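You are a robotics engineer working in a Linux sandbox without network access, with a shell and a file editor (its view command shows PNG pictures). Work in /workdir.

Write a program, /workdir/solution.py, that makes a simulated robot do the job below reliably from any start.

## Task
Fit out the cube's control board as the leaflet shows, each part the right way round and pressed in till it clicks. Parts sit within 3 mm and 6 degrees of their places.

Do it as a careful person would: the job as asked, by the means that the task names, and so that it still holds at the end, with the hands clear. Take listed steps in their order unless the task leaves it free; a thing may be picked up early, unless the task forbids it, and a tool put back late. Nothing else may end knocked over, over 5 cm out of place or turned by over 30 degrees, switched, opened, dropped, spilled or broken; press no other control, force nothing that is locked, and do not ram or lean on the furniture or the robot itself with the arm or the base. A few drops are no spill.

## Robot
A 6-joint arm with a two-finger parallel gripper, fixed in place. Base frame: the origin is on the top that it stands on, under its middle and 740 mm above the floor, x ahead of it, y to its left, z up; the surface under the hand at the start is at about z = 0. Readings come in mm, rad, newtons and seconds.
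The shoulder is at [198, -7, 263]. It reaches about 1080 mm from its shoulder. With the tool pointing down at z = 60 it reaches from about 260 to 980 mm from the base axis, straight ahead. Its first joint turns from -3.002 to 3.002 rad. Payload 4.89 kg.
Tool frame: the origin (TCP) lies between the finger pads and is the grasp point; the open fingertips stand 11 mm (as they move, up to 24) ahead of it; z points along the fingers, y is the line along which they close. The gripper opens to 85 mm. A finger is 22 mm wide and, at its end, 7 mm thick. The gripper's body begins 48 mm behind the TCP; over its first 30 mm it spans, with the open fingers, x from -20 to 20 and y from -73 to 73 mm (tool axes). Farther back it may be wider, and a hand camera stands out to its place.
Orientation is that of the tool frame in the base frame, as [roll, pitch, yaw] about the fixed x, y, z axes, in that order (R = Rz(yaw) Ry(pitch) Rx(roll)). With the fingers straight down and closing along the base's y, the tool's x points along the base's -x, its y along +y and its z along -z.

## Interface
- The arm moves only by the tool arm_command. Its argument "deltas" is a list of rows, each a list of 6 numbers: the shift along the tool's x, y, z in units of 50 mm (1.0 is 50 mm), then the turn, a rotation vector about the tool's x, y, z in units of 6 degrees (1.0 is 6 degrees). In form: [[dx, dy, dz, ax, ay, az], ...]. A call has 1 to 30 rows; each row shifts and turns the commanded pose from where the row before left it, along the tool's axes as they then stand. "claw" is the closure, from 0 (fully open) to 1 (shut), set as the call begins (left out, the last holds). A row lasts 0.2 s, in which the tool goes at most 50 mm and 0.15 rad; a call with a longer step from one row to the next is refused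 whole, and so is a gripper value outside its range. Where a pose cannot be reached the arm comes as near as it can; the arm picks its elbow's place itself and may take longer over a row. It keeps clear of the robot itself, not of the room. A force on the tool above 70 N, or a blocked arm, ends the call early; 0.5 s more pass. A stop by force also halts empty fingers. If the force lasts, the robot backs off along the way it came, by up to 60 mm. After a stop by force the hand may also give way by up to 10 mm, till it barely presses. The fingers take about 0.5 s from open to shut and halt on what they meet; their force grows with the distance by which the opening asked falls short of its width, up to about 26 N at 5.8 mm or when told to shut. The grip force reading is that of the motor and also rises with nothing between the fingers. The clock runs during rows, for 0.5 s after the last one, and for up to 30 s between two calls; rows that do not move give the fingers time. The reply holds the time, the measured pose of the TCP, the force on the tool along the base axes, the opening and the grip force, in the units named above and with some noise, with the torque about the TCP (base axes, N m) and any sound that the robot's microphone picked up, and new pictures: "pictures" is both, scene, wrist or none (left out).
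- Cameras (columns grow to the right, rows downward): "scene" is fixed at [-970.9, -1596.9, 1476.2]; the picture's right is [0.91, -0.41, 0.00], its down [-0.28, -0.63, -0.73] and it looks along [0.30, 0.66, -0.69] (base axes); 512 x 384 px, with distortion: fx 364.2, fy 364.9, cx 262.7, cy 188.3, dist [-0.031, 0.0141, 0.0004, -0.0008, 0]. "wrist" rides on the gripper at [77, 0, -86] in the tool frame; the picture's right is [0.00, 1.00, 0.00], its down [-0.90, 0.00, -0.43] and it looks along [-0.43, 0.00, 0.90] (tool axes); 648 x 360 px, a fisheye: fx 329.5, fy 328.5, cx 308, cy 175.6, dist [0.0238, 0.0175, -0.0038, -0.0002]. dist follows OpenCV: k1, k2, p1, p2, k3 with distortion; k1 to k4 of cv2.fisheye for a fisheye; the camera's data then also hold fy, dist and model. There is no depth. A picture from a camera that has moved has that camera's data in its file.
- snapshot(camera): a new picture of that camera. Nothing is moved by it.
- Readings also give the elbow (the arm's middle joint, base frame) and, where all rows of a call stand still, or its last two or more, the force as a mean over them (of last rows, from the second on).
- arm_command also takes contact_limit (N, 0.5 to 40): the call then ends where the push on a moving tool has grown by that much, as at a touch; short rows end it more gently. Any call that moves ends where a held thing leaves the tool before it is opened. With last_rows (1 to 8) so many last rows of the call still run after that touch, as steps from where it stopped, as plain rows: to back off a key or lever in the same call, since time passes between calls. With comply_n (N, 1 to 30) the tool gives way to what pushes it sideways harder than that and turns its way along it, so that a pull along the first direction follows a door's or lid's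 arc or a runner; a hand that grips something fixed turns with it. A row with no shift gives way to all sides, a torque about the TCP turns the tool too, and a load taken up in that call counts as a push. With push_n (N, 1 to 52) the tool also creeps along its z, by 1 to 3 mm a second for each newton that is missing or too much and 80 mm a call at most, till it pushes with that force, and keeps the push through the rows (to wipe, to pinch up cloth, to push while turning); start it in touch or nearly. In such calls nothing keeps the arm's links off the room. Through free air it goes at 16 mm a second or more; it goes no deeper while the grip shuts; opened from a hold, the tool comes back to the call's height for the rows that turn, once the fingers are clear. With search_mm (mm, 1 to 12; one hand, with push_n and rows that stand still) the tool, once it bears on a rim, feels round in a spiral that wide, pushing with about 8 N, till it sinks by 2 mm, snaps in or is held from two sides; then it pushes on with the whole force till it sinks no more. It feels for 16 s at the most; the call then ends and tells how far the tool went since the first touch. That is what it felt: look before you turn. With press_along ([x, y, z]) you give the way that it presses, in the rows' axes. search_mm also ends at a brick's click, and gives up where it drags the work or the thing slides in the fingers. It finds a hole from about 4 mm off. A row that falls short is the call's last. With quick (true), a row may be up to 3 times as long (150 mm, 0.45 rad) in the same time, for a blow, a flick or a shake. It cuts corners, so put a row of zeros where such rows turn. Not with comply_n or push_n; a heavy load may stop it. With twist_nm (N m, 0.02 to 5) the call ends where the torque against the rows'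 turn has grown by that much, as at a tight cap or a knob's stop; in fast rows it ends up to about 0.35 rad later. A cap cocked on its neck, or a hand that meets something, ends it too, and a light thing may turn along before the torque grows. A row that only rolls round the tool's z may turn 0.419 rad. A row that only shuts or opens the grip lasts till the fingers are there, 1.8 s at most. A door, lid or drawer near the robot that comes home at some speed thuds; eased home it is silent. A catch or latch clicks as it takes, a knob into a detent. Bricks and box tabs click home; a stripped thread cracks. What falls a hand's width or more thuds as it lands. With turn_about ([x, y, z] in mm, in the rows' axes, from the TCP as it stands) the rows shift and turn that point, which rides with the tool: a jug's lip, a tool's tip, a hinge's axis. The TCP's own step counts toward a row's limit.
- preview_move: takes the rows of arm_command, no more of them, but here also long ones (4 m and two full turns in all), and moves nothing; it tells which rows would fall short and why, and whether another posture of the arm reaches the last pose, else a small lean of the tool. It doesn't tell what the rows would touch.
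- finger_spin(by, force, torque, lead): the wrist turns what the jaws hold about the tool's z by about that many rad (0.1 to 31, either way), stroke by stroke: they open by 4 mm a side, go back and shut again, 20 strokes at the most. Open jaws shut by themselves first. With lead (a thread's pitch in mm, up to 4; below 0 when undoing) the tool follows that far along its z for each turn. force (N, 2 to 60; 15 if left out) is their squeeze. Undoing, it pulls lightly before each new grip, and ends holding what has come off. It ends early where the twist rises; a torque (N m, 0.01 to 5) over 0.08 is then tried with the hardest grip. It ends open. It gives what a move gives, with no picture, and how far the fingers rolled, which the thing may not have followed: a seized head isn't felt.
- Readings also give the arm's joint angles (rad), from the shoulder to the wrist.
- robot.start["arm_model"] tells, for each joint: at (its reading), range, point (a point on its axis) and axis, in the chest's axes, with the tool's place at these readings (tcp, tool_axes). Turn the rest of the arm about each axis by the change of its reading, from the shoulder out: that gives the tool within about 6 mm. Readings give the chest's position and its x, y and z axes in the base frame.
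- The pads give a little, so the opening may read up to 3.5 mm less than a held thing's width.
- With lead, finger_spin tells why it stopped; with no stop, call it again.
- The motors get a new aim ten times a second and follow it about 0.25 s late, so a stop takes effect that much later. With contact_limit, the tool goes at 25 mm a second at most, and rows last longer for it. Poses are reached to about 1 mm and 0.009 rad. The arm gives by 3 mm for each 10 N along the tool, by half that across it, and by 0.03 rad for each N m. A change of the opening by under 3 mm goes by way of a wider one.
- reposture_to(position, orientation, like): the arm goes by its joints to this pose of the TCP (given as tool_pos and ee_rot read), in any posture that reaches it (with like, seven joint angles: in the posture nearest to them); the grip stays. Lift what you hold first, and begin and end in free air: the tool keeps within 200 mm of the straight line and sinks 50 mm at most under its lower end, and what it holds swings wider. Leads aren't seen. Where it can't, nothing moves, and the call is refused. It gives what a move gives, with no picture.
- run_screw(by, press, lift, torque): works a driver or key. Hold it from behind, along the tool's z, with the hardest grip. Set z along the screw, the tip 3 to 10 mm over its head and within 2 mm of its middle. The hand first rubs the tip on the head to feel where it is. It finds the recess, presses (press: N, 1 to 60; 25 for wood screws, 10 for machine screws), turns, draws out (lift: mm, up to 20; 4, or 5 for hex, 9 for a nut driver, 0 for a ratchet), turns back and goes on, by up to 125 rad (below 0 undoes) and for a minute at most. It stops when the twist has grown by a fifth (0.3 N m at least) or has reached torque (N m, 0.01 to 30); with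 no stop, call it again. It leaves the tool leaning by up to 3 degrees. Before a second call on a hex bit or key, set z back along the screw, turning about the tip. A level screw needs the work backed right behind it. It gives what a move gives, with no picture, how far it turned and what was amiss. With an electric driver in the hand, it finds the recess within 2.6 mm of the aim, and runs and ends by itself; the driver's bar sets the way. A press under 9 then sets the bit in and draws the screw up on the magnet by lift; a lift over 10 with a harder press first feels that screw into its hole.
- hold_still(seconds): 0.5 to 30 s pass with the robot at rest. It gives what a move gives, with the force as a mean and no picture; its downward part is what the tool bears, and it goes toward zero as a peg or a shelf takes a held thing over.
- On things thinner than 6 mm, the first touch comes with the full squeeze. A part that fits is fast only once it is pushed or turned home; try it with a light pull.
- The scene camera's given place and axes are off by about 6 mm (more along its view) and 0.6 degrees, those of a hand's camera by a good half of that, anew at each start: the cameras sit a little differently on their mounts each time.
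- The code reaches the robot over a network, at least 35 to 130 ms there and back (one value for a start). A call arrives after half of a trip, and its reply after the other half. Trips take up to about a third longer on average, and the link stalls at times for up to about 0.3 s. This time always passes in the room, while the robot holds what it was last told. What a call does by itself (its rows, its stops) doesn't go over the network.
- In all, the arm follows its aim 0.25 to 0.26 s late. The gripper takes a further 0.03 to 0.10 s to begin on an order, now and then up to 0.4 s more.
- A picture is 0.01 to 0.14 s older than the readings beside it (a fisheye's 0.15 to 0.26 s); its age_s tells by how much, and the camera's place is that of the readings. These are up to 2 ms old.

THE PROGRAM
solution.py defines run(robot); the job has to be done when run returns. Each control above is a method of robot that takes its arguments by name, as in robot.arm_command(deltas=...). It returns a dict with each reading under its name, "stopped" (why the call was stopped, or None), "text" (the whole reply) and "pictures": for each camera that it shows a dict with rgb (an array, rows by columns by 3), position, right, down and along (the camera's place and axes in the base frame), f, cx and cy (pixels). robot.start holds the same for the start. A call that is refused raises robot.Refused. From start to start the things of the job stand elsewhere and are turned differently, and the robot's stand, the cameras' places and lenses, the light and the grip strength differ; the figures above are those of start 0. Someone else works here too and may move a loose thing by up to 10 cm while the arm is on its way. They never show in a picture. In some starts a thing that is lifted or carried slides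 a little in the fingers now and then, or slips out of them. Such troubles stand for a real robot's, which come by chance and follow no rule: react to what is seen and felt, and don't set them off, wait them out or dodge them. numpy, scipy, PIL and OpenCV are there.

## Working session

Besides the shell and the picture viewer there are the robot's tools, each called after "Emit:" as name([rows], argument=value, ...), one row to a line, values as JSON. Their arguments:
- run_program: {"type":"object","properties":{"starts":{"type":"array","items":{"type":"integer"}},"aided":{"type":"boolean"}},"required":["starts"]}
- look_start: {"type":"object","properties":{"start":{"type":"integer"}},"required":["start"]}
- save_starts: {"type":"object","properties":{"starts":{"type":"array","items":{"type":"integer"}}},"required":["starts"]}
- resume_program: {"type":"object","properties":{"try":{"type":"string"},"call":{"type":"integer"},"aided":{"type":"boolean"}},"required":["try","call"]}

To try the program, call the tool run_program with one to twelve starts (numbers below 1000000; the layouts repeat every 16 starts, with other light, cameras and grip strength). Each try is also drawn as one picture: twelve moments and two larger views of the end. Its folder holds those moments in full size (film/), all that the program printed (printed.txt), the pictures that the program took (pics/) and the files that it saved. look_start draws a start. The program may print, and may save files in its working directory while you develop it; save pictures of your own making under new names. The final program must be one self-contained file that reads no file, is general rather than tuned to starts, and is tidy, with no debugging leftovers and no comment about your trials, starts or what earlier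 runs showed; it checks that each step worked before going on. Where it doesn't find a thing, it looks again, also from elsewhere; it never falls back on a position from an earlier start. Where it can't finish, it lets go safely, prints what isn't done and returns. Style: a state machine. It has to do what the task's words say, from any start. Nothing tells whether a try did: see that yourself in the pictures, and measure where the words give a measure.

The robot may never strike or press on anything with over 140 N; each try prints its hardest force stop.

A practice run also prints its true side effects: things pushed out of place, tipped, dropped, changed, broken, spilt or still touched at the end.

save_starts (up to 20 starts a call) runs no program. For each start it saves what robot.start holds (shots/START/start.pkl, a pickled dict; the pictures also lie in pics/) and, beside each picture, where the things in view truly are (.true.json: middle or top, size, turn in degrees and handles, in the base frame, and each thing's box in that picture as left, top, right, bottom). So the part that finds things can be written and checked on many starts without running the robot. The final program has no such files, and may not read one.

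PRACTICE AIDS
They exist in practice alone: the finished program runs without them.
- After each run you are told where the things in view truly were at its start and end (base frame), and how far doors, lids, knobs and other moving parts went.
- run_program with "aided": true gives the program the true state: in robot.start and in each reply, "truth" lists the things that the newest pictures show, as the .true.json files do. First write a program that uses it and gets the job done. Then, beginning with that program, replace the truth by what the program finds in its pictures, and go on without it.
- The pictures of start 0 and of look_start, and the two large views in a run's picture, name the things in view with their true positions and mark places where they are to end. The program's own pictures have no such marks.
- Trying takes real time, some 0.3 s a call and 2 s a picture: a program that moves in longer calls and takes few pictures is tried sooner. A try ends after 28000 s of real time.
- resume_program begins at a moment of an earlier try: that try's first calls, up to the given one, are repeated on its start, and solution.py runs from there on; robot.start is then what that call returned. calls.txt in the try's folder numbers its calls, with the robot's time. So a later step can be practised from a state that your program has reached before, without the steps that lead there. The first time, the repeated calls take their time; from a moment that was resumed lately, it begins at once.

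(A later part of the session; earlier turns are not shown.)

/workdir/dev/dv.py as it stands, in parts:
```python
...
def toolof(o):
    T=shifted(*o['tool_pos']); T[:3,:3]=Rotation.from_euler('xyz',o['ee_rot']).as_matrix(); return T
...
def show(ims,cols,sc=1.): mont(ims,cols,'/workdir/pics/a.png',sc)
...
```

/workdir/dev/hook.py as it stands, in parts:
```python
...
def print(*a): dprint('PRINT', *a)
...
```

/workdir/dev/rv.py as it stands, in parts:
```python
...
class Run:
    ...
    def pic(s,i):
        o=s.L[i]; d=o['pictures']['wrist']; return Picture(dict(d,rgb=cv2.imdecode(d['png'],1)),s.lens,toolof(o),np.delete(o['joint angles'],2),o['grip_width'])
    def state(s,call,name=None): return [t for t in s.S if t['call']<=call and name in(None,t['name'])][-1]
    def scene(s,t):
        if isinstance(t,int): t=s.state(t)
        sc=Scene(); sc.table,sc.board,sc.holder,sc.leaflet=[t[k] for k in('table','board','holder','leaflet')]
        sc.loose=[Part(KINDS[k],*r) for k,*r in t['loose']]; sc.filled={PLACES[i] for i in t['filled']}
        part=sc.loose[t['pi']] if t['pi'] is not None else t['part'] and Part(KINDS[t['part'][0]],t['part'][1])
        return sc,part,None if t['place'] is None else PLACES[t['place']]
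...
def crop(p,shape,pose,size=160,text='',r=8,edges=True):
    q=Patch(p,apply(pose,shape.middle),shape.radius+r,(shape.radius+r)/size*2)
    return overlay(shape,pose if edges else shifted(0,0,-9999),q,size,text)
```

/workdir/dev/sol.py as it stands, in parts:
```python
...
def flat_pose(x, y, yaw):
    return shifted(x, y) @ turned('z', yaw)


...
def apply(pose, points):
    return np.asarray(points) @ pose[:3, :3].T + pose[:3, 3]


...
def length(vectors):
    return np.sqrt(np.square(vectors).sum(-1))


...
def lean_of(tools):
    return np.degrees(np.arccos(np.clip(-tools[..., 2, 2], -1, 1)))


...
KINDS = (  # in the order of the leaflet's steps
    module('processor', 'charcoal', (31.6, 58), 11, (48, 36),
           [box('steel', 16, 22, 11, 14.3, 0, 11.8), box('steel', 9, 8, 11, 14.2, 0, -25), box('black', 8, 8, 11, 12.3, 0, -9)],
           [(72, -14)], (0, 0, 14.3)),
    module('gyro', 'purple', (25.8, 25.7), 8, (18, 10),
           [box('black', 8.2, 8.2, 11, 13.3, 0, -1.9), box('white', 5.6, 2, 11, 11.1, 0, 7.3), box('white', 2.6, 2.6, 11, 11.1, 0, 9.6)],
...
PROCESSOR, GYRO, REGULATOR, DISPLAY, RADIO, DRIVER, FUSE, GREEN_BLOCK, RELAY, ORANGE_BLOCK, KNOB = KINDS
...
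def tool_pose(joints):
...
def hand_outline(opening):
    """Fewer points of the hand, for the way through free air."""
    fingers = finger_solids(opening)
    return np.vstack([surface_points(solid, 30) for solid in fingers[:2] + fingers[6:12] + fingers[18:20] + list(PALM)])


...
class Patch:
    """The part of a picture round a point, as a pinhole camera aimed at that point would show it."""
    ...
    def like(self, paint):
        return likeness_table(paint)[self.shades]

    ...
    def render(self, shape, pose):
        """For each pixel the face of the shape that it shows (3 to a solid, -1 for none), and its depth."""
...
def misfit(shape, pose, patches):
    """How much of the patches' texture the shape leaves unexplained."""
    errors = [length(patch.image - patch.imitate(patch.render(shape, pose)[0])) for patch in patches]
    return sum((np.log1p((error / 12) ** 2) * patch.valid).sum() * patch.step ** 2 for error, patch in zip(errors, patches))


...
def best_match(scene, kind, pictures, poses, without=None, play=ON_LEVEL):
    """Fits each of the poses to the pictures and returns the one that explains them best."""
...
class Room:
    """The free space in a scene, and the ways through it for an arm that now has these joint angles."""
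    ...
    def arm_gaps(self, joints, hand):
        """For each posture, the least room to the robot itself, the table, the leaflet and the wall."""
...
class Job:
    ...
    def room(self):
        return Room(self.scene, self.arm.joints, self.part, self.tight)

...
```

```bash
cd /workdir && cat src/25_colours.py src/40_camera.py; cat dev/t_crop.py dev/t_see.py; cat dev/dv.py | head -70
```

```text
# ------------------------------------------------------------------------------------- colours

TABLE_COLOUR = np.array([110., 138., 158.])
PAINTS = {  # the colour in full light, the share of it that is left in deep shade, and the most white that glare adds
    'table': ((132, 164, 187), .32, 35), 'tray': ((85, 85, 86), .18, 25), 'black': ((30, 30, 30), 0, 65),
    'charcoal': ((40, 40, 40), 0, 200), 'grey': ((170, 171, 173), .26, 40), 'steel': ((330, 332, 335), .16, 50),
    'fins': ((120, 72, 70), .4, 250), 'white': ((275, 274, 268), .28, 80), 'green': ((16, 78, 30), .35, 170),
    'lime': ((42, 130, 56), .3, 120), 'teal': ((32, 124, 140), .3, 110), 'blue': ((30, 60, 136), .3, 160),
    'purple': ((88, 42, 135), .3, 170), 'red': ((135, 16, 12), .3, 170), 'orange': ((225, 112, 34), .26, 110),
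    'yellow': ((215, 172, 25), .3, 120),
}
SHADE_AXES = (np.arange(-1.3, 1.5, .025), np.arange(-1.8, 1.1, .025), np.arange(3, 6.1, .1))


def shade_of(colours):
    """Red against green, blue against green and brightness, all as logarithms."""
    red, green, blue = np.moveaxis(np.log(colours + 20), -1, 0)
    return red - green, blue - green, np.log(colours.mean(-1) + 20)


def shade_index(colours):
    return tuple(np.clip((value - axis[0]) / (axis[1] - axis[0]) + .5, 0, len(axis) - 1).astype(int)
                 for value, axis in zip(shade_of(colours), SHADE_AXES))


@functools.lru_cache(maxsize=None)
def likeness_table(paint):
    """How like this paint each shade is, from 0 to 1."""
    colour, least_light, most_glare = PAINTS[paint]
    table = np.zeros([len(axis) for axis in SHADE_AXES], F32)
    for light, glare in itertools.product(np.linspace(0, 1, 14) ** 1.5, np.linspace(0, 1, 12) ** 1.7):
        shade = shade_of(np.multiply(colour, least_light + light * (1 - least_light)) + glare * most_glare)
        hue_play = .055 + .1 * np.hypot(*shade[:2]) * (paint != 'table') + .06 * max(0, 4.8 - shade[2])
        a, b, c = (np.exp(-.5 * abs((axis - value) / play) ** 3 / 1.5).astype(F32)
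                   for axis, value, play in zip(SHADE_AXES, shade, (hue_play, hue_play, .15)))
        np.maximum(table, F32(min(1, .7 + 1.5 * light, 1.25 - .7 * glare)) * a[:, None, None] * b[:, None] * c, out=table)
    return table


def likeness(colours, paint):
    return likeness_table(paint)[shade_index(colours)]


# ------------------------------------------------------------------------------------ pictures

def local_mean(image, weights, reach):
    """For each pixel, the weighted mean of the image within about reach pixels of it."""
    size, shrink = image.shape[1::-1], min(2 / reach, 1)
    sums = cv2.resize(np.dstack([image * weights[..., None], weights]), None, None, shrink, shrink, cv2.INTER_AREA)
    sums = blur(sums, reach * shrink) + F32(1e-3) * sums.mean((0, 1))
    return cv2.resize(sums[..., :3] / sums[..., 3:], size)


class Picture:
    """A wrist picture. lens holds the corrections of the camera's mount and optics, shared by all."""

    def __init__(self, data, lens, tool, joints, opening):
        self.data, self.lens, self.tool, self.joints, self.opening = data, lens, tool, joints, opening

    def camera(self, lens=None):
        lens = self.lens if lens is None else lens
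        return self.tool @ CAMERA @ twisted(lens[:3], lens[3:6] / 100)

    @property
    def eye(self):
        return self.camera()[:3, 3]

    def project(self, points, lens=None):
        lens, data = self.lens if lens is None else lens, self.data
        seen = apply(inverse(self.camera(lens)), points)
        off_axis = np.maximum(length(seen[..., :2]), 1e-9)
        angle = np.minimum(np.arctan2(off_axis, seen[..., 2]), 1.7)
        spread = angle * (np.polyval([*data['dist'][::-1], 1], angle ** 2) + lens[9] / 100 * angle ** 2)
        focal = np.array([data['f'], data['fy']]) + lens[6]
        return seen[..., :2] * (spread / off_axis)[..., None] * focal + (data['cx'] + lens[7], data['cy'] + lens[8])

    def sample(self, points):
        """The colours at a grid of points, and where these aren't hidden by the robot."""
        pixels = self.project(points).astype(F32)
        colours = cv2.remap(self.data['rgb'].astype(F32), pixels, None, cv2.INTER_CUBIC, borderMode=cv2.BORDER_REPLICATE)
        return np.maximum(colours, 0) * self.gain, cv2.remap(self.unhidden, pixels, None, cv2.INTER_NEAREST).astype(F32)

    def shows(self, points):
        pixels = self.project(points).astype(F32).reshape(1, -1, 2)
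        return cv2.remap(self.unhidden, pixels, None, cv2.INTER_NEAREST).reshape(np.shape(points)[:-1]) > 0

    def unhidden(self):
        mask = np.ones(self.data['rgb'].shape[:2], np.uint8)
        bodies = [(self.tool, solid) for solid in finger_solids(self.opening)] + [(np.eye(4), PLATE)]
        for pose, solid in bodies:
            outline = self.project(apply(pose, surface_points(solid, max(np.subtract(solid.high, solid.low)) / 4)))
            cv2.fillConvexPoly(mask, cv2.convexHull(outline.round().astype(np.int32)), 0)
        centres = np.vstack([link_centres(self.joints), MAST_CENTRES])
        radii = np.r_[LINK_RADII, np.full(len(MAST_CENTRES), MAST_RADIUS + 8)]
        sizes = self.data['f'] * 1.1 * np.arcsin(np.minimum(radii / length(centres - self.eye), 1))
        ahead = apply(inverse(self.camera()), centres)[:, 2] > 0
        for pixel, size in zip(self.project(centres[ahead]).astype(int), sizes[ahead]):
            cv2.circle(mask, pixel.tolist(), int(size), 0, -1)
        return cv2.erode(mask, np.ones((3, 3) if self.lens.any() else (15, 15)), borderValue=0)

    def gain(self):
        """Factors for red, green and blue that give the table its usual colour."""
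        pixels = self.data['rgb'][::4, ::4].reshape(-1, 3).astype(F32) + 1
        red, green, blue = np.log(pixels).T
        table = (abs(blue - red - .4) < .28) & (abs(green - red - .62 * (blue - red)) < .09) & (pixels[:, 1] > 50)
        if table.mean() < .02:
            return np.ones(3, F32)
        return (TABLE_COLOUR / np.median(pixels[table], axis=0)).astype(F32)


class Patch:
    """The part of a picture round a point, as a pinhole camera aimed at that point would show it."""

    def __init__(self, picture, point, radius, step):
        camera = picture.camera()
        self.eye, self.step = camera[:3, 3], step
        along = unit(point - self.eye)
        right = unit(np.cross(camera[:3, 1], along))
        self.axes = np.array([right, np.cross(along, right), along])
        self.size = int(2 * radius / step) | 1
        self.focal = length(point - self.eye) / step
        self.slopes = ((np.arange(self.size) - self.size // 2) / self.focal).astype(F32)
        self.rays = grid(self.slopes, self.slopes, 1) @ self.axes
        self.image, self.valid = picture.sample(self.eye + self.rays)
        self.softness = max(.6, .8 * self.focal / picture.data['f'])

    def shades(self):
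        return shade_index(self.image)

    def like(self, paint):
        return likeness_table(paint)[self.shades]

    def on_level(self, row, column, z):
        ray = self.rays[row, column]
        return self.eye + ray * (z - self.eye[2]) / ray[2]

    def render(self, shape, pose):
        """For each pixel the face of the shape that it shows (3 to a solid, -1 for none), and its depth."""
        eye = apply(inverse(pose), self.eye)
        axes = (self.axes @ pose[:3, :3]).astype(F32)
        right, down, along = axes[:, :, None, None]
        rays = along + right * self.slopes + down * self.slopes[:, None]
        rays[rays == 0] = 1e-9
        corners = (shape.corners - eye) @ axes.T
        pixels = corners[..., :2] / np.maximum(corners[..., 2:], 1) * self.focal + self.size // 2
        firsts, lasts = np.clip([pixels.min(1), pixels.max(1) + 2], 0, self.size).astype(int)
        lows, highs = (np.array([shape.low, shape.high]) - eye).astype(F32)[..., None, None]
        faces = np.full((self.size, self.size), -1)
        depth = np.full(faces.shape, 1e4, F32)
        for i in np.flatnonzero((lasts > firsts).all(1) & (corners[..., 2] > 0).any(1)):
            first, last, low, high = firsts[i], lasts[i], lows[i], highs[i]
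            window = np.s_[..., first[1]:last[1], first[0]:last[0]]
            to_low, to_high = low / rays[window], high / rays[window]
            enter, leave = np.minimum(to_low, to_high), np.maximum(to_low, to_high)
            if shape.solids[i].round:
                (x, y, _), (dx, dy, _) = (low + high) / 2, rays[window]
                square, aside = dx * dx + dy * dy, dx * y - dy * x
                chord = ((high[0] - low[0]) / 2) ** 2 * square - aside ** 2
                chord, nearest = np.sign(chord) * np.sqrt(abs(chord)) / square, (dx * x + dy * y) / square
                enter[0], leave[:2] = nearest - chord, nearest + chord
                enter[1] = np.where(aside > 0, enter[0], 0)
            near = enter.max(0)
            hit = (0 < near) & (near < leave.min(0)) & (near < depth[window])
            np.copyto(depth[window], near, where=hit)
            np.copyto(faces[window], 3 * i + np.where(enter[2] == near, 2, enter[1] == near), where=hit)
        return faces, depth

    def imitate(self, faces, slack=0.):
        """The picture that these faces would give: small ones in one colour each, large ones and the ground shaded."""
        index, fringe = faces + 1, np.ones((int(3 * self.softness + 2 * slack / self.step) | 1,) * 2)
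        areas = np.maximum(np.bincount(index.ravel(), self.valid.ravel()), 1)
        colours, shading = np.zeros((len(areas), 3), F32), np.zeros_like(self.image)
        plain = np.ones((len(areas), 1), F32)
        for face in np.flatnonzero(areas * self.step ** 2 > 80):
            core = cv2.erode((index == face).astype(F32), fringe) * self.valid
            if core.sum() * self.step ** 2 > 50:
                reach = max(((3 if face else 1.3) + 2 * slack) / self.step, 2.5 * self.softness)
                np.copyto(shading, local_mean(self.image, core, reach), where=(index == face)[..., None])
                plain[face] = 0
        imitation = shading
        for _ in range(3):
            rest = ((self.image - imitation) * self.valid[..., None]).reshape(-1, 3)
            colours += plain * np.stack([np.bincount(index.ravel(), channel) / areas for channel in rest.T], 1)
            imitation = blur(np.maximum(colours, 0)[index] + shading, self.softness)
        return imitation

    def clarity(self, shape, pose):
        """The share of the contrast in and round the shape that it explains."""
        faces = self.render(shape, pose)[0]
        near = cv2.dilate((faces >= 0).astype(F32), np.ones((int(4 / self.step) | 1,) * 2)) * self.valid > 0
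        if not near.any():
            return 0.
        contrast = self.image[near].var(0).sum()
        return (contrast - np.square(self.image - self.imitate(faces))[near].mean(0).sum()) / (contrast + 150)

    def pull(self, shape, pose, frame, slack):
        """Normal equations for the shift and turn (about frame) that lay the shape's edges on the picture's."""
        faces, depth = self.render(shape, pose)
        extra = slack / self.step
        width = np.hypot(extra, self.softness)
        imitation = blur(self.imitate(faces, slack), extra)
        error = blur(self.image, extra) - imitation
        across, down = (cv2.Sobel(imitation, -1, 1 - k, k) / F32(8 * self.step) for k in (0, 1))
        contrast = blur((across ** 2 + down ** 2).sum(2), 2.5 * width)
        weight = self.valid / (contrast + 150) / (1 + (error ** 2).sum(2) / (contrast * (.5 + 2 * slack) + 200))
        depth = cv2.erode(depth, np.ones((int(4 * width) | 1,) * 2))
        used = depth < 1e4
        used[::2] = used[:, ::2] = False
        levers = apply(inverse(frame), self.eye + self.rays[used] * depth[used, None])
        right, below = (np.c_[np.broadcast_to(axis, levers.shape), np.cross(levers, axis)]
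                        for axis in self.axes[:2] @ frame[:3, :3])
        slope = -(across[used][..., None] * right[:, None] + down[used][..., None] * below[:, None]).reshape(-1, 6)
        weighted = slope.T * np.repeat(weight[used], 3) * 12 * self.step ** 2
        return weighted @ slope, weighted @ error[used].ravel()


def fine_patch(picture, shape, pose):
    middle = apply(pose, shape.middle)
    return Patch(picture, middle, shape.radius + 4, max(length(middle - picture.eye) / 850, shape.radius / 110))


def refine(shape, pose, patches, play, axes=np.eye(4), slacks=(1., .6, .3, .15, .15)):
    """Fits a pose to the patches. play: how far it may be off along and about the axes (mm, degrees)."""
    frame = axes.copy()
    frame[:3, 3] = apply(pose, shape.middle)
    stiffness = np.diag(np.maximum(np.r_[play[:3], np.radians(play[3:])], 1e-5) ** -2.)
    local, change = inverse(frame) @ pose, np.zeros(6)
    for slack in slacks:
        pulls = [patch.pull(shape, pose, frame @ shifted(*change[:3]), slack) for patch in patches]
        step = np.linalg.solve(sum(p[0] for p in pulls) + stiffness, sum(p[1] for p in pulls) - stiffness @ change)
        change += 1.25 * step / max(1, length(step[:3]) / 1.5, length(step[3:]) / .1)
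        pose = frame @ twisted(change[:3], change[3:]) @ local
    return pose
from rv import *
import re
# t_crop.py cols size r run:call,... -> crop round the part of the state after that call, with the located pose
ims=[]; cols,size,r=map(int,sys.argv[1:4])
for a in sys.argv[4:]:
    rn,cs=a.split(':'); R=Run(rn)
    for c in map(int,cs.split(',')):
        t=[t for t in R.S if t['call']>=c][0]; sc,part,place=R.scene(t)
        ims.append(crop(R.pic(c),part.kind.shape,part.pose,size,f'{rn[9:]}:{c}',r))
show(ims,cols)
from rv import *
# t_see.py run:call[,call] ... -> whole pictures
ims=[]
for a in sys.argv[3:]:
    r,cs=a.split(':'); R=Run(r)
    for c in cs.split(','):
        im=gam(R.pic(int(c)).data['rgb']); cv2.putText(im,f'{r}:{c}',(2,14),0,.5,(0,0,255)); ims.append(im)
show(ims,int(sys.argv[1]),float(sys.argv[2]))
import os,sys,pickle,glob,time,json
os.system('cat /workdir/src/*.py > /workdir/dev/sol.py')
sys.dont_write_bytecode=True
from sol import *
import sol
from mont import mont
np.set_printoptions(precision=2,suppress=True,linewidth=170)
def load(run): return pickle.load(open((glob.glob(f'/workdir/runs/{run}') or glob.glob(f'/workdir/runs/{run}*'))[0]+'/log.pkl','rb'))
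def gam(im,g=.7): return (255*(np.clip(im,0,255)/255.)**g).astype(np.uint8)[...,::-1].copy()
def toolof(o):
    T=shifted(*o['tool_pos']); T[:3,:3]=Rotation.from_euler('xyz',o['ee_rot']).as_matrix(); return T
def pic(o,lens): return Picture(o['pictures']['wrist'],lens,toolof(o),np.delete(o['joint angles'],2),o['grip_width'])
def overlay(shape,pose,p,size=240,text=''):
    lab,_=p.render(shape,pose); im=gam(p.image*(.6+.4*p.valid[...,None]))
    im=cv2.resize(im,(size,size),interpolation=cv2.INTER_CUBIC)
    q=object.__new__(Patch); q.__dict__.update(p.__dict__); q.size=size; q.focal=p.focal*size/p.size; q.slopes=((np.arange(size)-(size-1)/2)/q.focal).astype(F32); lab,_=q.render(shape,pose)
    e=(lab!=np.roll(lab,1,0))|(lab!=np.roll(lab,1,1)); im[e]=im[e]//2+np.array((127,0,127),np.uint8)
    cv2.putText(im,text,(2,12),0,.42,(0,0,0)); return im
def show(ims,cols,sc=1.): mont(ims,cols,'/workdir/pics/a.png',sc)
def fitdims(fn,P,patches,its=7,h=.2,prior=.02,name=''):
    """fn(**P)->(shape,[pose per patch])"""
    keys=list(P); x=np.array([P[k] for k in keys],float); x0=x.copy()
    for it in range(its):
        H=np.zeros((len(x),len(x))); g=np.zeros(len(x))
        for i,p in enumerate(patches):
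            def ren(x):
                m,T=fn(**dict(zip(keys,x))); return m,p.render(m,T[i] if isinstance(T,list) else T)[0]
            m,lab=ren(x); N=3*len(m.solids)+1; fg=lab>=0; sig=p.softness
            w=(blur(fg.astype(F32),sig)<.03)*p.valid+F32(1e-5); bg=blur(p.image*w[...,None],1.3/p.step)/blur(w,1.3/p.step)[...,None]
            n=np.maximum(np.bincount(lab.ravel()+1,p.valid.ravel(),N),1)[:,None]
            mean=lambda a: np.stack([np.bincount(lab.ravel()+1,(a[...,k]*p.valid).ravel(),N) for k in range(3)],1)/n
            col=mean(p.image).astype(F32); pred=lambda l: np.where((l>=0)[...,None],col[l+1],bg)
            for _ in range(3): col=np.clip(col+mean(p.image-blur(pred(lab),sig)),0,400).astype(F32)
            ex=(.6 if it<its//2 else .1)/p.step
            pr=blur(pred(lab),np.hypot(ex,sig)); r=blur(p.image,ex)-pr
            G=blur((np.gradient(pr,axis=0)**2+np.gradient(pr,axis=1)**2).sum(2),3*sig)/p.step**2
            w=np.sqrt(p.valid/(G+15**2)/(1+(r*r).sum(2)/(G*.5+200)))[...,None]*p.step
            J=np.array([(blur(pred(ren(x+h*e)[1])-pred(ren(x-h*e)[1]),np.hypot(ex,sig))*w/(2*h))[::2,::2].ravel() for e in np.eye(len(x))])
            H+=4*J@J.T; g+=4*J@(r*w)[::2,::2].ravel()
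        x+=np.clip(1.2*np.linalg.solve(H+np.eye(len(x))*(prior+.3),g-prior*(x-x0)),-1,1)
    P=dict(zip(keys,x)); print(name,' '.join(f'{k}={v:.2f}' for k,v in P.items()),flush=True); return P
LENS0=np.array([0.53,-.85,1.76,-0.77,0.33,0.53,0,0,0,0])
NAMES={'black processor module':PROCESSOR,'green regulator module':REGULATOR,'purple gyro module':GYRO,'blue radio module':RADIO,'white display module':DISPLAY,'red driver module':DRIVER,'yellow fuse':FUSE,'green terminal block':GREEN_BLOCK,'orange terminal block':ORANGE_BLOCK,'teal relay':RELAY,'grey knob':KNOB}
def truepose(t):
    k=NAMES[t['name']]; m=k.shape.middle.copy()
    if k in (GREEN_BLOCK,ORANGE_BLOCK): m[1]=-1
    T=shifted(*t['centre'])@turned('z',t['yaw'])@turned('x',t['tilt'])@shifted(*-m)
    z=apply(T,k.shape.corners)[...,2].min()
    if abs(z)<1.2: T[2,3]-=z
    return k,T
```

```bash
cd /workdir/dev && cat > t_a.py <<'E'
from rv import *
ims=[]
for rn,c in (('016_start9',13),('016_start15',17),('016_start11',149),('016_start11',105)):
    R=Run(rn); t=[t for t in R.S if t['call']>=c][0]; sc,part,place=R.scene(t)
    p=R.pic(c); print(p.gain)
    ims+= [crop(p,part.kind.shape,part.pose,280,f'{rn[9:]}:{c}',12,False),crop(p,part.kind.shape,part.pose,280,f'{rn[9:]}:{c}',12)]
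show(ims,4)
E
python t_a.py; grep -n -B1 -A12 "call 96\b\|call 97\b\|call 98\b" ../runs/016_start11/dev.txt | cut -c1-150 | head -40
```

```text
[1.59 1.53 1.5 ]
[1.28 1.3  1.33]
[1.55 1.55 1.6 ]
[1.55 1.57 1.63]
175-PRINT The display is in.
176:== choose (3, 'display') call 97 cpu 56
177:== look (4, 'radio') call 97 cpu 56
178-    98 309.2 19  [278.6, 242.0, 71.4] [-0.33, 0.25, 0.09] w 85.0 PIC   
179-   locate_part ([278.3, 250.9, 7.2], -88.0, 'tilt', 0, 'q', 0.64, 1)
180:== make_plan (4, 'radio') call 98 cpu 57
181-plan direct 0.6 flip 1 lean 0.0 0.0 w 39.8 h 2.5 open 53.8 46.8 way 3 3
182:== pick (4, 'radio') call 98 cpu 58
183-    99 315.6 24  [277.4, 251.3, 80.1] [-0.22, 0.27, -0.14] w 54.0 PIC   
184-   locate_part ([278.1, 250.6, 7.2], -87.9, 'tilt', 0, 'q', 0.65, 2)
185-    100 320.0 11 L6 [278.9, 248.8, 28.2] [-1.7, -0.8, -0.1] w 54.0    
186-    101 321.4 4 L3 [277.9, 251.7, 25.1] [0.4, -0.4, 0.2] w 54.0    
187-    102 323.0 2  [277.9, 251.7, 25.1] [-0.05, -0.19, 0.03] w 0.0    
188-    103 324.4 2  [277.8, 251.7, 25.1] [0.06, -0.21, 0.1] w 54.1    
189-SETBACK pick the fingers did not close on the part
190-PRINT pick: the fingers did not close on the part
191-== recover (4, 'radio') call 103 cpu 59
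192-    104 325.8 4  [276.4, 251.9, 80.6] [1.0, -0.1, 0.3] w 54.1    
193-== choose (4, 'radio') call 104 cpu 59
194-== look (4, 'radio') call 104 cpu 59
```

View /workdir/pics/a.png

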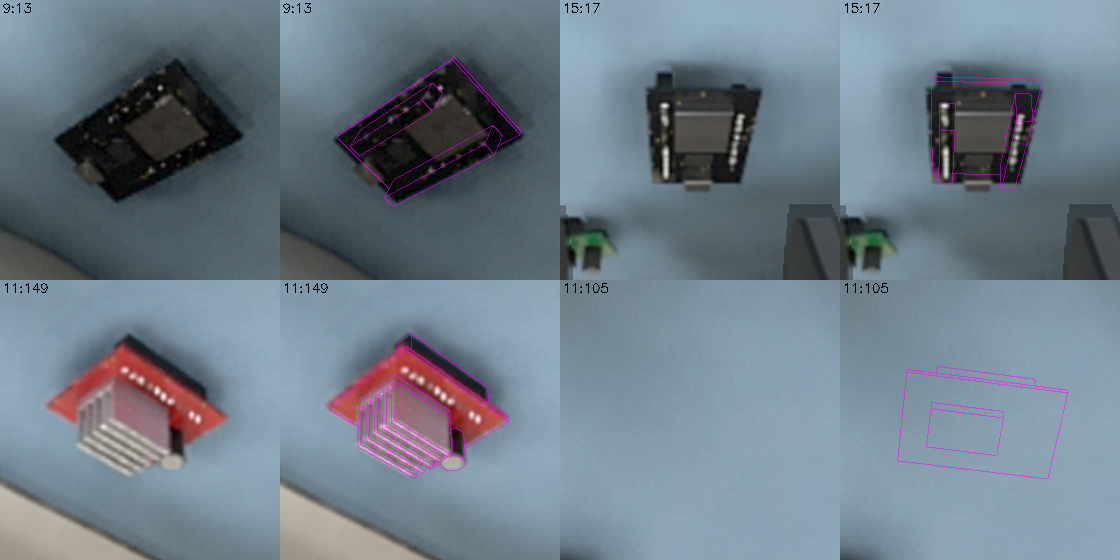

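```bash
cd /workdir/dev && cat > t_a.py <<'E'
from rv import *
for rn,c,tr in (('016_start9',13,(201,-23,-117)),('016_start15',17,(84,-240,158)),('016_start11',149,(542,243,-44))):
    R=Run(rn); t=[t for t in R.S if t['call']>=c][0]; sc,part,place=R.scene(t); k=part.kind
    p=R.pic(c)
    for pose in (part.pose, flat_pose(*tr)):
        m=best_match(sc,k,[p],[pose],part); pa=[Patch(p,m.middle,k.shape.radius+8,max(length(m.middle-p.eye)/750,k.shape.radius/100))]
        print(rn,round(m.pose[2,2]),round(m.quality,2),round(m.area),round(misfit(k.shape,m.pose,pa)))
    q=pa[0]; s=q.render(k.shape,m.pose)[0]//3
    for paint in {x.paint for x in k.shape.solids}|{'table'}:
        mk=np.array([x.paint==paint for x in k.shape.solids]+[paint=='table'])[s]
        print('   ',paint,np.median(q.image[mk],0),q.like(paint)[mk].mean().round(2))
E
python t_a.py; ls; cat t_spot.py | head -50
```

```text
016_start9 -1 0.64 997 999
016_start9 1 0.42 634 722
    charcoal [4.09 4.52 4.61] 0.81
    black [11.35 10.52  9.62] 0.88
    table [48.38 62.6  69.8 ] 0.76
    steel [25.19 23.   19.85] 0.02
016_start15 -1 0.57 643 2245
016_start15 1 0.53 573 1787
    charcoal [17.81 19.43 19.63] 0.84
    black [26.06 25.57 24.86] 0.75
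    table [ 79.63 101.64 116.37] 0.88
    steel [47.47 46.24 42.98] 0.42
016_start11 1 0.12 105 1338
016_start11 1 0.12 104 1337
    black [19.82 15.32 18.18] 0.35
    fins [117.76  92.04  96.67] 0.47
    table [ 97.28 122.63 140.43] 0.87
    steel [144.67 142.65 134.98] 0.67
    red [139.46  43.12  39.93] 0.93
a.txt
b.txt
ba0.py
cal0.npy
cal1.npz
cal1.py
cam0.py
cols.pkl
cols.py
cols2.py
crop.py
dims1.py
dims2.py
dims3.py
dv.py
ed.py
ev.sh
fing.py
fitcol.py
found0.pkl
found1.pkl
found10.pkl
found11.pkl
found12.pkl
found13.pkl
found14.pkl
found15.pkl
found2.pkl
found3.pkl
found4.pkl
found5.pkl
found6.pkl
found7.pkl
found8.pkl
found9.pkl
held.py
hook.py
ins.py
layouts.py
lib0.py
mont.py
o1.py
rv.py
showlog.py
sol.py
t_a.py
t_cal.py
t_cal2.py
t_col.py
t_col2.py
t_col3.py
t_crop.py
t_dbg.py
t_flip.py
t_fuse.py
t_held.py
t_held2.py
t_map.py
t_moved.py
t_nudge.py
t_odd.py
t_plan.py
t_relay.py
t_see.py
t_spot.py
t_spot2.py
t_survey.py
tab0.py
tops.py
truth.json
vis0.py
from dv import *
TR=json.load(open('truth.json'))
SN={'cpu':PROCESSOR,'regulator':REGULATOR,'gyro':GYRO,'radio':RADIO,'display':DISPLAY,'driver':DRIVER,'fuse':FUSE,'green':GREEN_BLOCK,'orange':ORANGE_BLOCK,'relay':RELAY,'knob':KNOB}
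NAMES.update(SN)
def scene_of(s):
    L=load(f'00[78]_start{s}'); lens=np.zeros(10); P=[pic(o,lens) for o in L if 'wrist' in o['pictures']]
    sc=Scene(); fn=f'/tmp/sc{s}.pkl'
    if os.path.exists(fn): sc.table,sc.board,sc.leaflet,sc.holder=pickle.load(open(fn,'rb'))
    else:
        sc.table=find_table(L[0]['pictures']['scene'])
        B=[find_board(p) for p in P]; sc.board=max(B,key=lambda b:b[1])[0]
        sc.leaflet=find_leaflet(sc,P); sc.holder=find_holder(sc,P)
        pickle.dump((sc.table,sc.board,sc.leaflet,sc.holder),open(fn,'wb'))
    return sc,P
if __name__=='__main__':
  for s in map(int,sys.argv[1:]):
    sc,P=scene_of(s); tr=[truepose(t) for t in TR[str(s)] if t['name'] in SN]
    for i,p in enumerate(P):
        t0=time.time(); M=spot_parts(sc,p); good=[];bad=[]
        for m in M:
            mid=apply(m.pose,m.kind.shape.middle)
            ok=[T for k,T in tr if k is m.kind and length(apply(T,k.shape.middle)-mid)<18]
            if ok: good.append(f'{m.kind.name[:3]}{m.quality:.2f}'+('' if same_pose(m.kind,m.pose,ok[0],18,25) else '*'))
            else: bad.append(f'{m.kind.name[:3]}{m.quality:.2f}@{mid[0]:.0f},{mid[1]:.0f}')
        print(s,i,p.eye.round(),round(time.time()-t0,1),' '.join(good),'| BAD',' '.join(bad))
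```

```bash
cd /workdir && cat src/30_body.py; grep -n -B8 -A3 "passed its limit" runs/016_start7/dev.txt | cut -c1-260 | head -40;  grep -n -B8 -A3 "passed its limit" runs/016_start8/dev.txt | cut -c1-260 | head -13
```

```text
# ------------------------------------------------------------------------------- the robot's body

SHOULDER = np.array([60., 0., 263.])
UPPER_ARM, FOREARM, SIDESTEP, WRIST, HAND = 425., 392., 134., 100., 242.
JOINT_LOW = np.array([-2.4, -1.0, .25, -1.12, -2.75, -3.0])
JOINT_HIGH = np.array([2.4, 1.9, 2.83, 4.73, 2.75, 3.0])
CAMERA = shifted(77, 0, -86) @ turned('y', -25.5) @ turned('z', 90)
PLATE = box('black', 266, 345, 68, 100, 17, -39.5)
MAST_PLACE, MAST_RADIUS = np.array([-85., -168.]), 30
STAND = Shape(PLATE, box('black', 150, 150, 0, 68), rod('black', 2 * MAST_RADIUS, 100, 1200, *MAST_PLACE))
MAST_CENTRES = np.array([(*MAST_PLACE, z) for z in range(100, 700, 25)])


def arm_points(joints):
    """Elbow, forearm's end and wrist, and the axes of the last three joints, for one or many postures."""
    base, shoulder, elbow, first, second, _ = np.moveaxis(np.asarray(joints), -1, 0)[..., None]
    ahead = np.cos(base) * (1, 0, 0) + np.sin(base) * (0, 1, 0)
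    side = np.cos(base) * (0, 1, 0) - np.sin(base) * (1, 0, 0)
    at_elbow = SHOULDER + UPPER_ARM * (np.sin(shoulder) * ahead + np.cos(shoulder) * UP)
    at_end = at_elbow + FOREARM * (np.sin(shoulder + elbow) * ahead + np.cos(shoulder + elbow) * UP)
    pitch = shoulder + elbow - first
    back = np.sin(pitch) * UP - np.cos(pitch) * ahead
    along = np.cos(second) * side - np.sin(second) * (np.sin(pitch) * ahead + np.cos(pitch) * UP)
    return at_elbow, at_end, at_end + SIDESTEP * side - WRIST * back, side, back, along


def tool_pose(joints):
    _, _, wrist, _, back, along = arm_points(joints)
    roll = np.asarray(joints)[..., 5:]
    x = np.cos(roll) * back + np.sin(roll) * np.cross(along, back)
    pose = np.zeros(roll.shape[:-1] + (4, 4))
    pose[..., :3, :] = np.stack([x, np.cross(along, x), along, wrist + HAND * along], -1)
    pose[..., 3, 3] = 1
    return pose


def joints_for(pose, flip):
    """Joint angles for one or many tool poses, with the wrist bent one way (1) or the other (-1); NaN if none."""
    along, x = pose[..., :3, 2], pose[..., :3, 0]
    wrist = pose[..., :3, 3] - HAND * along - SHOULDER
    with np.errstate(invalid='ignore', divide='ignore'):
        base = np.arctan2(wrist[..., 1], wrist[..., 0]) - np.arcsin(SIDESTEP / length(wrist[..., :2]))
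        ahead = np.stack([np.cos(base), np.sin(base), 0 * base], -1)
        second = flip * np.arccos(along[..., 1] * ahead[..., 0] - along[..., 0] * ahead[..., 1])
        pitch = np.arctan2(-flip * (along * ahead).sum(-1), -flip * along[..., 2])
        out, height = (wrist * ahead).sum(-1) - WRIST * np.cos(pitch), wrist[..., 2] + WRIST * np.sin(pitch)
        elbow = np.arccos((out ** 2 + height ** 2 - UPPER_ARM ** 2 - FOREARM ** 2) / (2 * UPPER_ARM * FOREARM))
        shoulder = np.arctan2(out, height) - np.arctan2(FOREARM * np.sin(elbow), UPPER_ARM + FOREARM * np.cos(elbow))
        first = (shoulder + elbow - pitch + 1.33) % (2 * np.pi) - 1.33
    back = np.sin(pitch)[..., None] * UP - np.cos(pitch)[..., None] * ahead
    roll = np.arctan2(-(back * pose[..., :3, 1]).sum(-1), (back * x).sum(-1))
    return np.stack([base, shoulder, elbow, first, second, roll], -1)


def within_range(joints):
    """Whether the joints are within their ranges and the wrist is away from its straight position."""
    return ((joints > JOINT_LOW) & (joints < JOINT_HIGH)).all(-1) & (abs(joints[..., 4]) > .35)


def posture_for(pose):
    joints = joints_for(pose, 1)
    return joints if within_range(joints) else joints_for(pose, -1)


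# The links as rows of balls: base column, shoulder, upper arm, elbow, forearm and three wrist links.
LINKS = ([72] * 4, [72] * 2, [58] * 9, [66] * 2, [68, 62, 50] + [46] * 6, [52] * 3, [54] * 3, [50] * 4)
LINK_RADII = np.concatenate(LINKS).astype(float)
LINK_INDEX = np.repeat(np.arange(len(LINKS)), [len(link) for link in LINKS])


def link_centres(joints):
    elbow, end, wrist, side, back, along = arm_points(joints)
    shoulder = np.broadcast_to(SHOULDER, side.shape)
    spans = ((shoulder - 140 * UP, shoulder + 10 * UP), (shoulder + 80 * side, shoulder + 150 * side),
             (shoulder + 138 * side, elbow + 138 * side), (elbow + 150 * side, elbow + 75 * side),
             (elbow + 7 * side, end + 7 * side), (end - 12 * side, end + 90 * side),
             (end + SIDESTEP * side + 24 * back, wrist - 15 * back), (wrist - 20 * along, wrist + 100 * along))
    return np.concatenate([np.linspace(a, b, len(link), axis=-2) for (a, b), link in zip(spans, LINKS)], -2)


def fingertip(opening):
    """How far the fingertips stand ahead of the TCP."""
    return np.sqrt(57.5 ** 2 - (opening / 2 - 5.7) ** 2) - 33.2


def finger_solids(opening):
    """Pads, their brackets and the linkage of both fingers, in the tool frame."""
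    tip, half = fingertip(opening), opening / 2
    pieces = [(11, half, half + 7.5, tip - 37.5, tip), (7.5, half + 7, half + 13, tip - 30, tip - 5.5),
              (7.5, half + 7, half + 16, tip - 40, tip - 9), (13.5, half + 1, half + 20, tip - 52, tip - 36),
              (19.5, half + 1, half + 15, tip - 56, tip - 38)]
    for share in (0, .33, .67, 1):
        y, z = half + 25.5 + share * (30 - .85 * half), tip - 51 - share * (13 + tip + .5 * half)
        pieces.append((13.5, y - 7, y + 6.5, z - 9, z + 6))
        y, z = half + 7.5 + share * (5.7 - half), tip - 52 - share * (22 + tip)
        pieces.append((19.5, y - 7, y + 7, z - 7, z + 7))
    return [box('black', 2 * x, outer - inner, bottom, top, 0, side * (inner + outer) / 2)
            for x, inner, outer, bottom, top in pieces for side in (1, -1)]


PALM = (box('black', 76, 86, -140, -76), box('black', 20, 54, -130, -78, -44), box('black', 66, 36, -122, -80, 64))


@functools.lru_cache(maxsize=None)
def hand_balls(opening):
    """Points all over the hand, in the tool frame, each with the room that it is to be given."""
    fingers = finger_solids(opening)
    points = np.vstack([surface_points(solid, 4.5) for solid in fingers[:6]]
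                       + [surface_points(solid, 14) for solid in fingers[6:] + list(PALM)])
    return points, np.clip((fingertip(opening) - 12 - points[:, 2]) / 14, 0, 6)


@functools.lru_cache(maxsize=None)
def hand_outline(opening):
    """Fewer points of the hand, for the way through free air."""
    fingers = finger_solids(opening)
    return np.vstack([surface_points(solid, 30) for solid in fingers[:2] + fingers[6:12] + fingers[18:20] + list(PALM)])


def self_gaps(joints, hand):
    """The least room between the robot's own pieces, for each posture with its points of the hand."""
    def between(points, radii, links):
        balls = centres[:, links]
        squares = (points ** 2).sum(-1)[..., None] + (balls ** 2).sum(-1)[:, None] - 2 * points @ balls.swapaxes(1, 2)
        return ((np.sqrt(abs(squares)) - LINK_RADII[links]).min(-1) - radii).min(-1)

    centres, moving, wrist = link_centres(joints), LINK_INDEX >= 1, LINK_INDEX >= 5
    return np.min([(STAND.gaps(centres[:, moving]) - LINK_RADII[moving]).min(-1), STAND.gaps(hand).min(-1),
                   between(centres[:, wrist], LINK_RADII[wrist], LINK_INDEX <= 2), between(hand, 0, LINK_INDEX <= 4)], 0)
286-   locate_part ([226.5, 100.8, 2.1], -32.2, 'tilt', 86, 'q', 0.74, 1)
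287-== make_plan (9, 'fuse') call 148 cpu 83
288-plan STAGE 3.7 flip 1 lean 30.0 30.0 w 18.4 h 0.0 open 32.4 32.4 way 3 3
289-== pick (9, 'fuse') call 148 cpu 85
290-    149 508.4 17  [230.7, 103.3, 77.6] [-0.17, -0.03, -0.21] w 32.3 PIC   
291-   locate_part ([226.7, 100.6, 2.1], -32.4, 'tilt', 86, 'q', 0.7, 2)
292-    150 512.2 10 L6 [228.4, 102.8, 30.6] [0.3, -0.3, 0.3] w 32.0    
293-    151 514.8 11 L2 [229.0, 103.2, 25.8] [0.8, -1.1, 0.8] w 32.2  stopped in row 10  
294:    152 516.6 2  [227.8, 103.8, 26.9] [0.37, 1.43, 4.99] w 18.3  stopped in row 2: the force on the tool passed its limit at 70 N (the readings are from after the stop); the commanded pose is now the measured one  
295:SETBACK pick stopped in row 2: the force on the tool passed its limit at 70 N (the readings are from after the stop); the commanded pose is now the measured one
296:PRINT pick: stopped in row 2: the force on the tool passed its limit at 70 N (the readings are from after the stop); the commanded pose is now the measured one
297-== recover (9, 'fuse') call 152 cpu 86
298-    153 518.0 4  [231.8, 102.5, 77.5] [0.0, -0.2, 0.0] w 18.3    
299-== choose (9, 'fuse') call 153 cpu 86
--
333-   locate_part ([233.0, 95.9, 2.1], -33.8, 'tilt', 86, 'q', 0.71, 1)
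334-== make_plan (10, 'fuse') call 170 cpu 92
335-plan STAGE 3.9 flip 1 lean 25.0 25.0 w 18.4 h 0.0 open 32.4 32.4 way 3 3
336-== pick (10, 'fuse') call 170 cpu 94
337-    171 576.3 16  [236.2, 99.5, 80.3] [0.19, 0.22, 0.12] w 32.6 PIC   
338-   locate_part ([233.0, 95.8, 2.1], -33.8, 'tilt', 86, 'q', 0.69, 2)
339-    172 580.0 10 L6 [233.7, 98.6, 29.1] [-0.1, 0.5, 0.6] w 32.6    
340-    173 582.4 8 L2 [234.4, 98.1, 26.0] [0.7, 0.0, 1.1] w 32.6  stopped in row 8:  
341:    174 583.8 2  [234.7, 98.3, 26.9] [-0.14, 0.69, 4.97] w 18.3  stopped in row 2: the force on the tool passed its limit at 70 N (the readings are from after the stop); the commanded pose is now the measured one  
342:SETBACK pick stopped in row 2: the force on the tool passed its limit at 70 N (the readings are from after the stop); the commanded pose is now the measured one
343:PRINT pick: stopped in row 2: the force on the tool passed its limit at 70 N (the readings are from after the stop); the commanded pose is now the measured one
344-== recover (10, 'fuse') call 174 cpu 95
345-    175 585.8 4  [236.8, 99.7, 80.3] [-0.3, -0.4, -0.2] w 18.3    
346-== choose (10, 'fuse') call 175 cpu 95
--
349-   locate_part ([241.8, 109.5, 2.1], -35.4, 'tilt', 86, 'q', 0.73, 1)
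350-== make_plan (10, 'fuse') call 176 cpu 96
351-plan STAGE 3.2 flip 1 lean 25.0 25.0 w 18.4 h 0.0 open 32.4 32.4 way 3 3
352-== pick (10, 'fuse') call 176 cpu 98
353-    177 595.9 16  [241.3, 111.1, 77.2] [-0.01, -0.07, -0.06] w 33.0 PIC   
354-   locate_part ([241.7, 109.6, 2.1], -35.5, 'tilt', 86, 'q', 0.7, 2)
355-    178 599.8 10 L6 [242.3, 109.9, 30.4] [-0.5, -0.1, 0.0] w 33.0    
356-    179 602.8 10 L2 [244.7, 111.0, 25.8] [0.7, -1.0, -0.1] w 33.0  stopped in row 10  
357:    180 604.1 2  [243.7, 110.4, 26.7] [-0.01, 1.02, 4.93] w 18.9  stopped in row 2: the force on the tool passed its limit at 70 N (the readings are from after the stop); the commanded pose is now the measured one  
358:SETBACK pick stopped in row 2: the force on the tool passed its limit at 70 N (the readings are from after the stop); the commanded pose is now the measured one
317-== make_plan (10, 'fuse') call 162 cpu 94
318-plan direct 5.8 flip 1 lean 45.0 41.0 w 18.4 h 0.0 open 32.4 25.4 way 3 3
319-== pick (10, 'fuse') call 162 cpu 95
320-    163 557.0 27  [210.5, -74.2, 79.3] [-0.31, 0.52, -0.17] w 32.4 PIC   
321-   locate_part ([195.0, -80.8, 2.1], 115.3, 'tilt', 86, 'q', 0.69, 2)
322-    164 560.9 11 L6 [208.0, -74.2, 29.0] [-0.4, 0.6, -0.6] w 32.4    
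323-    165 563.5 11 L2 [208.1, -74.2, 24.2] [-0.2, 0.8, 0.3] w 32.4  stopped in row 10  
324-    166 564.7 2  [208.1, -74.4, 24.9] [1.53, 1.45, 4.22] w 19.2    
325:    167 565.4 4  [208.3, -74.2, 25.4] [-0.2, 0.4, -0.4] w 19.2  stopped in row 1: the force on the tool passed its limit at 70 N (the readings are from after the stop); the commanded pose is now the measured one  
326:SETBACK pick stopped in row 1: the force on the tool passed its limit at 70 N (the readings are from after the stop); the commanded pose is now the measured one
327:PRINT pick: stopped in row 1: the force on the tool passed its limit at 70 N (the readings are from after the stop); the commanded pose is now the measured one
328-== recover (10, 'fuse') call 167 cpu 97
329-    168 566.4 2  [208.0, -74.3, 25.1] [0.49, 0.06, -0.01] w 19.2    
```

```bash
cd /workdir && for r in runs/015_start* runs/016_start*; do awk -v r=$r '/^== /{s=$0} /^plan/{p=$7} /L2 /&&s~/pick.*fuse/{z=$7; getline; print substr(r,6), $1, "lean",p, z, $6, $7,$8,$9,$11, ($12=="stopped"?"STOP":"")}' $r/dev.txt; done | column -t | cut -c1-120
```

```text
bash: column: command not found
```

```bash
cd /workdir/dev && cat > t_a.py <<'E'
from rv import *
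for d in sorted(glob.glob('/workdir/runs/01[56]_start*')):
    R=Run(os.path.basename(d)); out=[]
    for a,b in zip(R.S,R.S[1:]):
        if a['name']=='pick' and KINDS[a['part'][0]] is FUSE:
            for i in range(a['call']+1,b['call']):
                if R.L[i]['args'].get('contact_limit')==2:
                    j=next((j for j in range(i+1,b['call']+1) if R.L[j]['args'].get('claw')==1),None)
                    if j: o=R.L[j]; out.append(f"{lean_of(toolof(o)):.0f}d n{j-i} F{o['mean force'][2] if 'mean force' in o else o['ft_force'][2]:.0f} w{o['grip_width']}"+('STOP' if o['stopped'] or j+1<len(R.L) and R.L[j+1]['stopped'] else ''))
    print(d[14:],' | '.join(out))
E
python t_a.py
```

```text
015_start1 50d n1 F2 w19.1 | 45d n1 F2 w19.6 | 40d n1 F3 w19.2
015_start10 50d n1 F2 w19.5 | 50d n1 F0 w19.2 | 50d n1 F2 w18.9
015_start2 
015_start4 55d n1 F1 w18.9 | 10d n1 F2 w18.4 | 0d n1 F2 w19.2 | 55d n1 F2 w19.1 | 55d n1 F2 w19.2
015_start5 0d n1 F1 w19.3 | 55d n1 F1 w19.1 | 55d n1 F2 w19.2 | 0d n1 F2 w18.8
015_start6 5d n1 F3 w19.2 | 55d n1 F2 w19.2 | 55d n1 F2 w19.0 | 50d n1 F2 w19.1
016_start10 
016_start11 35d n1 F1 w19.2 | 35d n1 F2 w19.4 | 35d n1 F2 w19.4 | 35d n1 F2 w19.1
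016_start12 55d n1 F2 w19.5 | 45d n1 F2 w19.3 | 55d n1 F2 w19.5 | 45d n1 F1 w19.1
016_start13 50d n1 F1 w19.4 | 0d n1 F2 w18.5 | 55d n1 F2 w19.0 | 55d n1 F1 w19.1
016_start14 50d n1 F2 w19.3 | 55d n1 F2 w19.2 | 0d n1 F2 w19.1 | 55d n1 F2 w19.2
016_start15 
016_start2 45d n1 F2 w19.3 | 55d n1 F1 w19.2 | 55d n1 F1 w19.1 | 0d n1 F2 w19.7 | 56d n1 F5 w18.9
016_start3 
016_start4 55d n1 F2 w19.2 | 10d n1 F2 w18.6 | 55d n1 F0 w19.3
016_start7 35d n1 F2 w19.2 | 30d n1 F5 w18.3STOP | 35d n1 F2 w19.2 | 25d n1 F5 w18.3STOP | 25d n1 F5 w18.9STOP
016_start8 24d n1 F2 w19.0 | 0d n1 F5 w19.2 | 35d n1 F2 w19.3 | 45d n1 F4 w19.2STOP | 35d n1 F2 w19.3
016_start9 
```

```bash
cd /workdir && awk '/call 28 /,/^SETBACK look/' runs/016_start14/dev.txt | cut -c1-170 | head -70; cd dev; python - <<'E'
from rv import *
R=Run('016_start14'); t=R.state(53,'look'); sc,part,place=R.scene(t); room=Room(sc,t['joints'],part)
print(t['joints'],room.arm_gaps(t['joints'][None],hand_outline(85)),room.arm_gaps(t['joints'][None],hand_outline(53)), apply(tool_pose(t['joints']),hand_outline(85))[:,2].min())
E
```

```text
== make_plan (1, 'gyro') call 28 cpu 40
plan direct 1.7 flip -1 lean 5.0 5.0 w 25.7 h 6.5 open 39.7 32.7 way 3 3
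== pick (1, 'gyro') call 28 cpu 41
    29 148.8 10  [169.2, -331.2, 82.4] [-0.06, -0.01, -0.04] w 40.2 PIC   
   locate_part ([167.2, -332.3, 6.7], 30.4, 'tilt', 0, 'q', 0.73, 2)
    30 153.2 10 L6 [169.8, -330.7, 34.5] [0.7, 1.5, 0.4] w 40.2    
    31 154.3 3 L3 [168.1, -331.4, 32.2] [1.0, -0.3, -1.4] w 40.2    
    32 155.5 2  [168.1, -331.5, 32.7] [0.1, -0.7, 1.25] w 26.0    
    33 156.8 4  [170.0, -330.3, 82.9] [-0.6, 0.0, 0.8] w 26.0    
== carry (1, 'gyro') call 33 cpu 42
    34 163.9 28  [215.8, -486.3, 105.9] [0.0, 0.1, -0.6] w 0.0  stopped in row 28: the held thing left the tool; the commanded pose is now the measured one  
SETBACK carry stopped in row 28: the held thing left the tool; the commanded pose is now the measured one
PRINT carry: stopped in row 28: the held thing left the tool; the commanded pose is now the measured one
== recover (1, 'gyro') call 34 cpu 43
    35 164.8 2  [215.7, -486.3, 105.8] [-0.23, -0.03, -0.01] w 0.0    
== choose (1, 'gyro') call 35 cpu 43
== search (1, 'gyro') call 35 cpu 43
    36 167.0 7  [193.4, -522.1, 137.7] [-0.08, 0.04, 0.13] w 85.3 PIC   
   track_board [0.1, -0.3, 0.0, 0.0, 0.0, -0.0]
== choose (1, 'gyro') call 36 cpu 44
== look (1, 'gyro') call 36 cpu 44
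    37 169.8 6  [196.8, -468.4, 72.2] [-0.11, 0.16, -0.39] w 85.3 PIC   
   track_board [-0.1, 0.0, 0.0, 0.0, 0.0, -0.0]
   locate_part ([202.2, -458.5, 6.7], -26.1, 'tilt', 0, 'q', 0.59, 1)
== look (1, 'gyro') call 37 cpu 47
    38 176.9 20  [212.2, -455.6, 71.0] [-0.07, -0.22, -0.14] w 85.3 PIC   
   track_board [-0.0, 0.1, 0.0, 0.0, 0.0, -0.0]
   locate_part ([202.7, -461.2, 10.6], -33.1, 'tilt', 26, 'q', 0.66, 2)
== look (1, 'gyro') call 38 cpu 56
    39 191.8 28  [196.6, -454.3, 76.4] [-0.5, -0.6, 0.9] w 85.3    
    40 193.4 5  [195.1, -454.8, 76.5] [0.11, 0.15, -0.07] w 85.3 PIC   
   track_board [-0.0, -0.0, 0.0, 0.0, 0.0, -0.1]
   locate_part ([202.7, -461.2, 10.7], -32.9, 'tilt', 27, 'q', 0.69, 3)
== make_plan (1, 'gyro') call 40 cpu 67
plan direct 7.1 flip -1 lean 10.0 37.0 w 25.7 h 8.5 open 30.7 32.7 way 3 3
== pick (1, 'gyro') call 40 cpu 75
    41 218.8 29  [194.1, -456.6, 86.9] [-0.01, -0.05, -0.23] w 30.7 PIC   
   locate_part ([202.7, -461.3, 10.6], -33.2, 'tilt', 26, 'q', 0.67, 4)
    42 234.6 10 L6 [194.4, -455.9, 37.4] [-0.3, 0.1, 1.2] w 30.7    
    43 235.8 3 L3 [194.9, -457.0, 34.5] [0.5, -0.2, -0.2] w 30.7    
    44 236.9 2  [194.8, -457.0, 34.4] [0.03, -0.03, 0.02] w 25.7    
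    45 238.3 4  [195.0, -456.6, 86.7] [0.1, -0.7, -0.6] w 25.7    
== carry (1, 'gyro') call 45 cpu 88
    46 245.4 28  [281.5, -916.1, 342.8] [0.4, -0.3, -0.7] w 25.7    
    47 251.6 28  [245.4, -478.1, 148.4] [-0.8, -0.4, 0.3] w 25.7    
    48 252.9 4  [244.7, -504.1, 85.3] [-0.14, -0.35, -0.37] w 25.7 PIC   
   slide_in_hand 0.0
   track_board [-0.2, -0.0, 0.0, 0.0, 0.0, -0.0]
== insert (1, 'gyro') call 48 cpu 90
    49 255.1 5 L6 [246.1, -503.2, 57.8] [0.6, 0.5, 0.7] w 25.7    
    50 258.6 15 L12 [246.4, -504.2, 48.5] [-0.1, -2.7, 7.9] w 25.7   snap 
== release (1, 'gyro') call 50 cpu 90
    51 259.4 1  [246.2, -504.1, 48.5] [2.3, -5.5, 1.6] w 25.7    
    52 261.1 2  [246.3, -504.1, 48.5] [0.04, -0.24, 0.04] w 33.4    
    53 262.3 3  [244.0, -502.5, 84.3] [0.1, 0.8, 0.4] w 33.4    
PRINT The gyro is in.
== choose (1, 'gyro') call 53 cpu 90
== look (2, 'regulator') call 53 cpu 90
SETBACK look there is no free way to a place to look from
[-1.49  1.22  0.87  4.58 -1.52  0.06] [26.] [26.] 68.84998190883645
```

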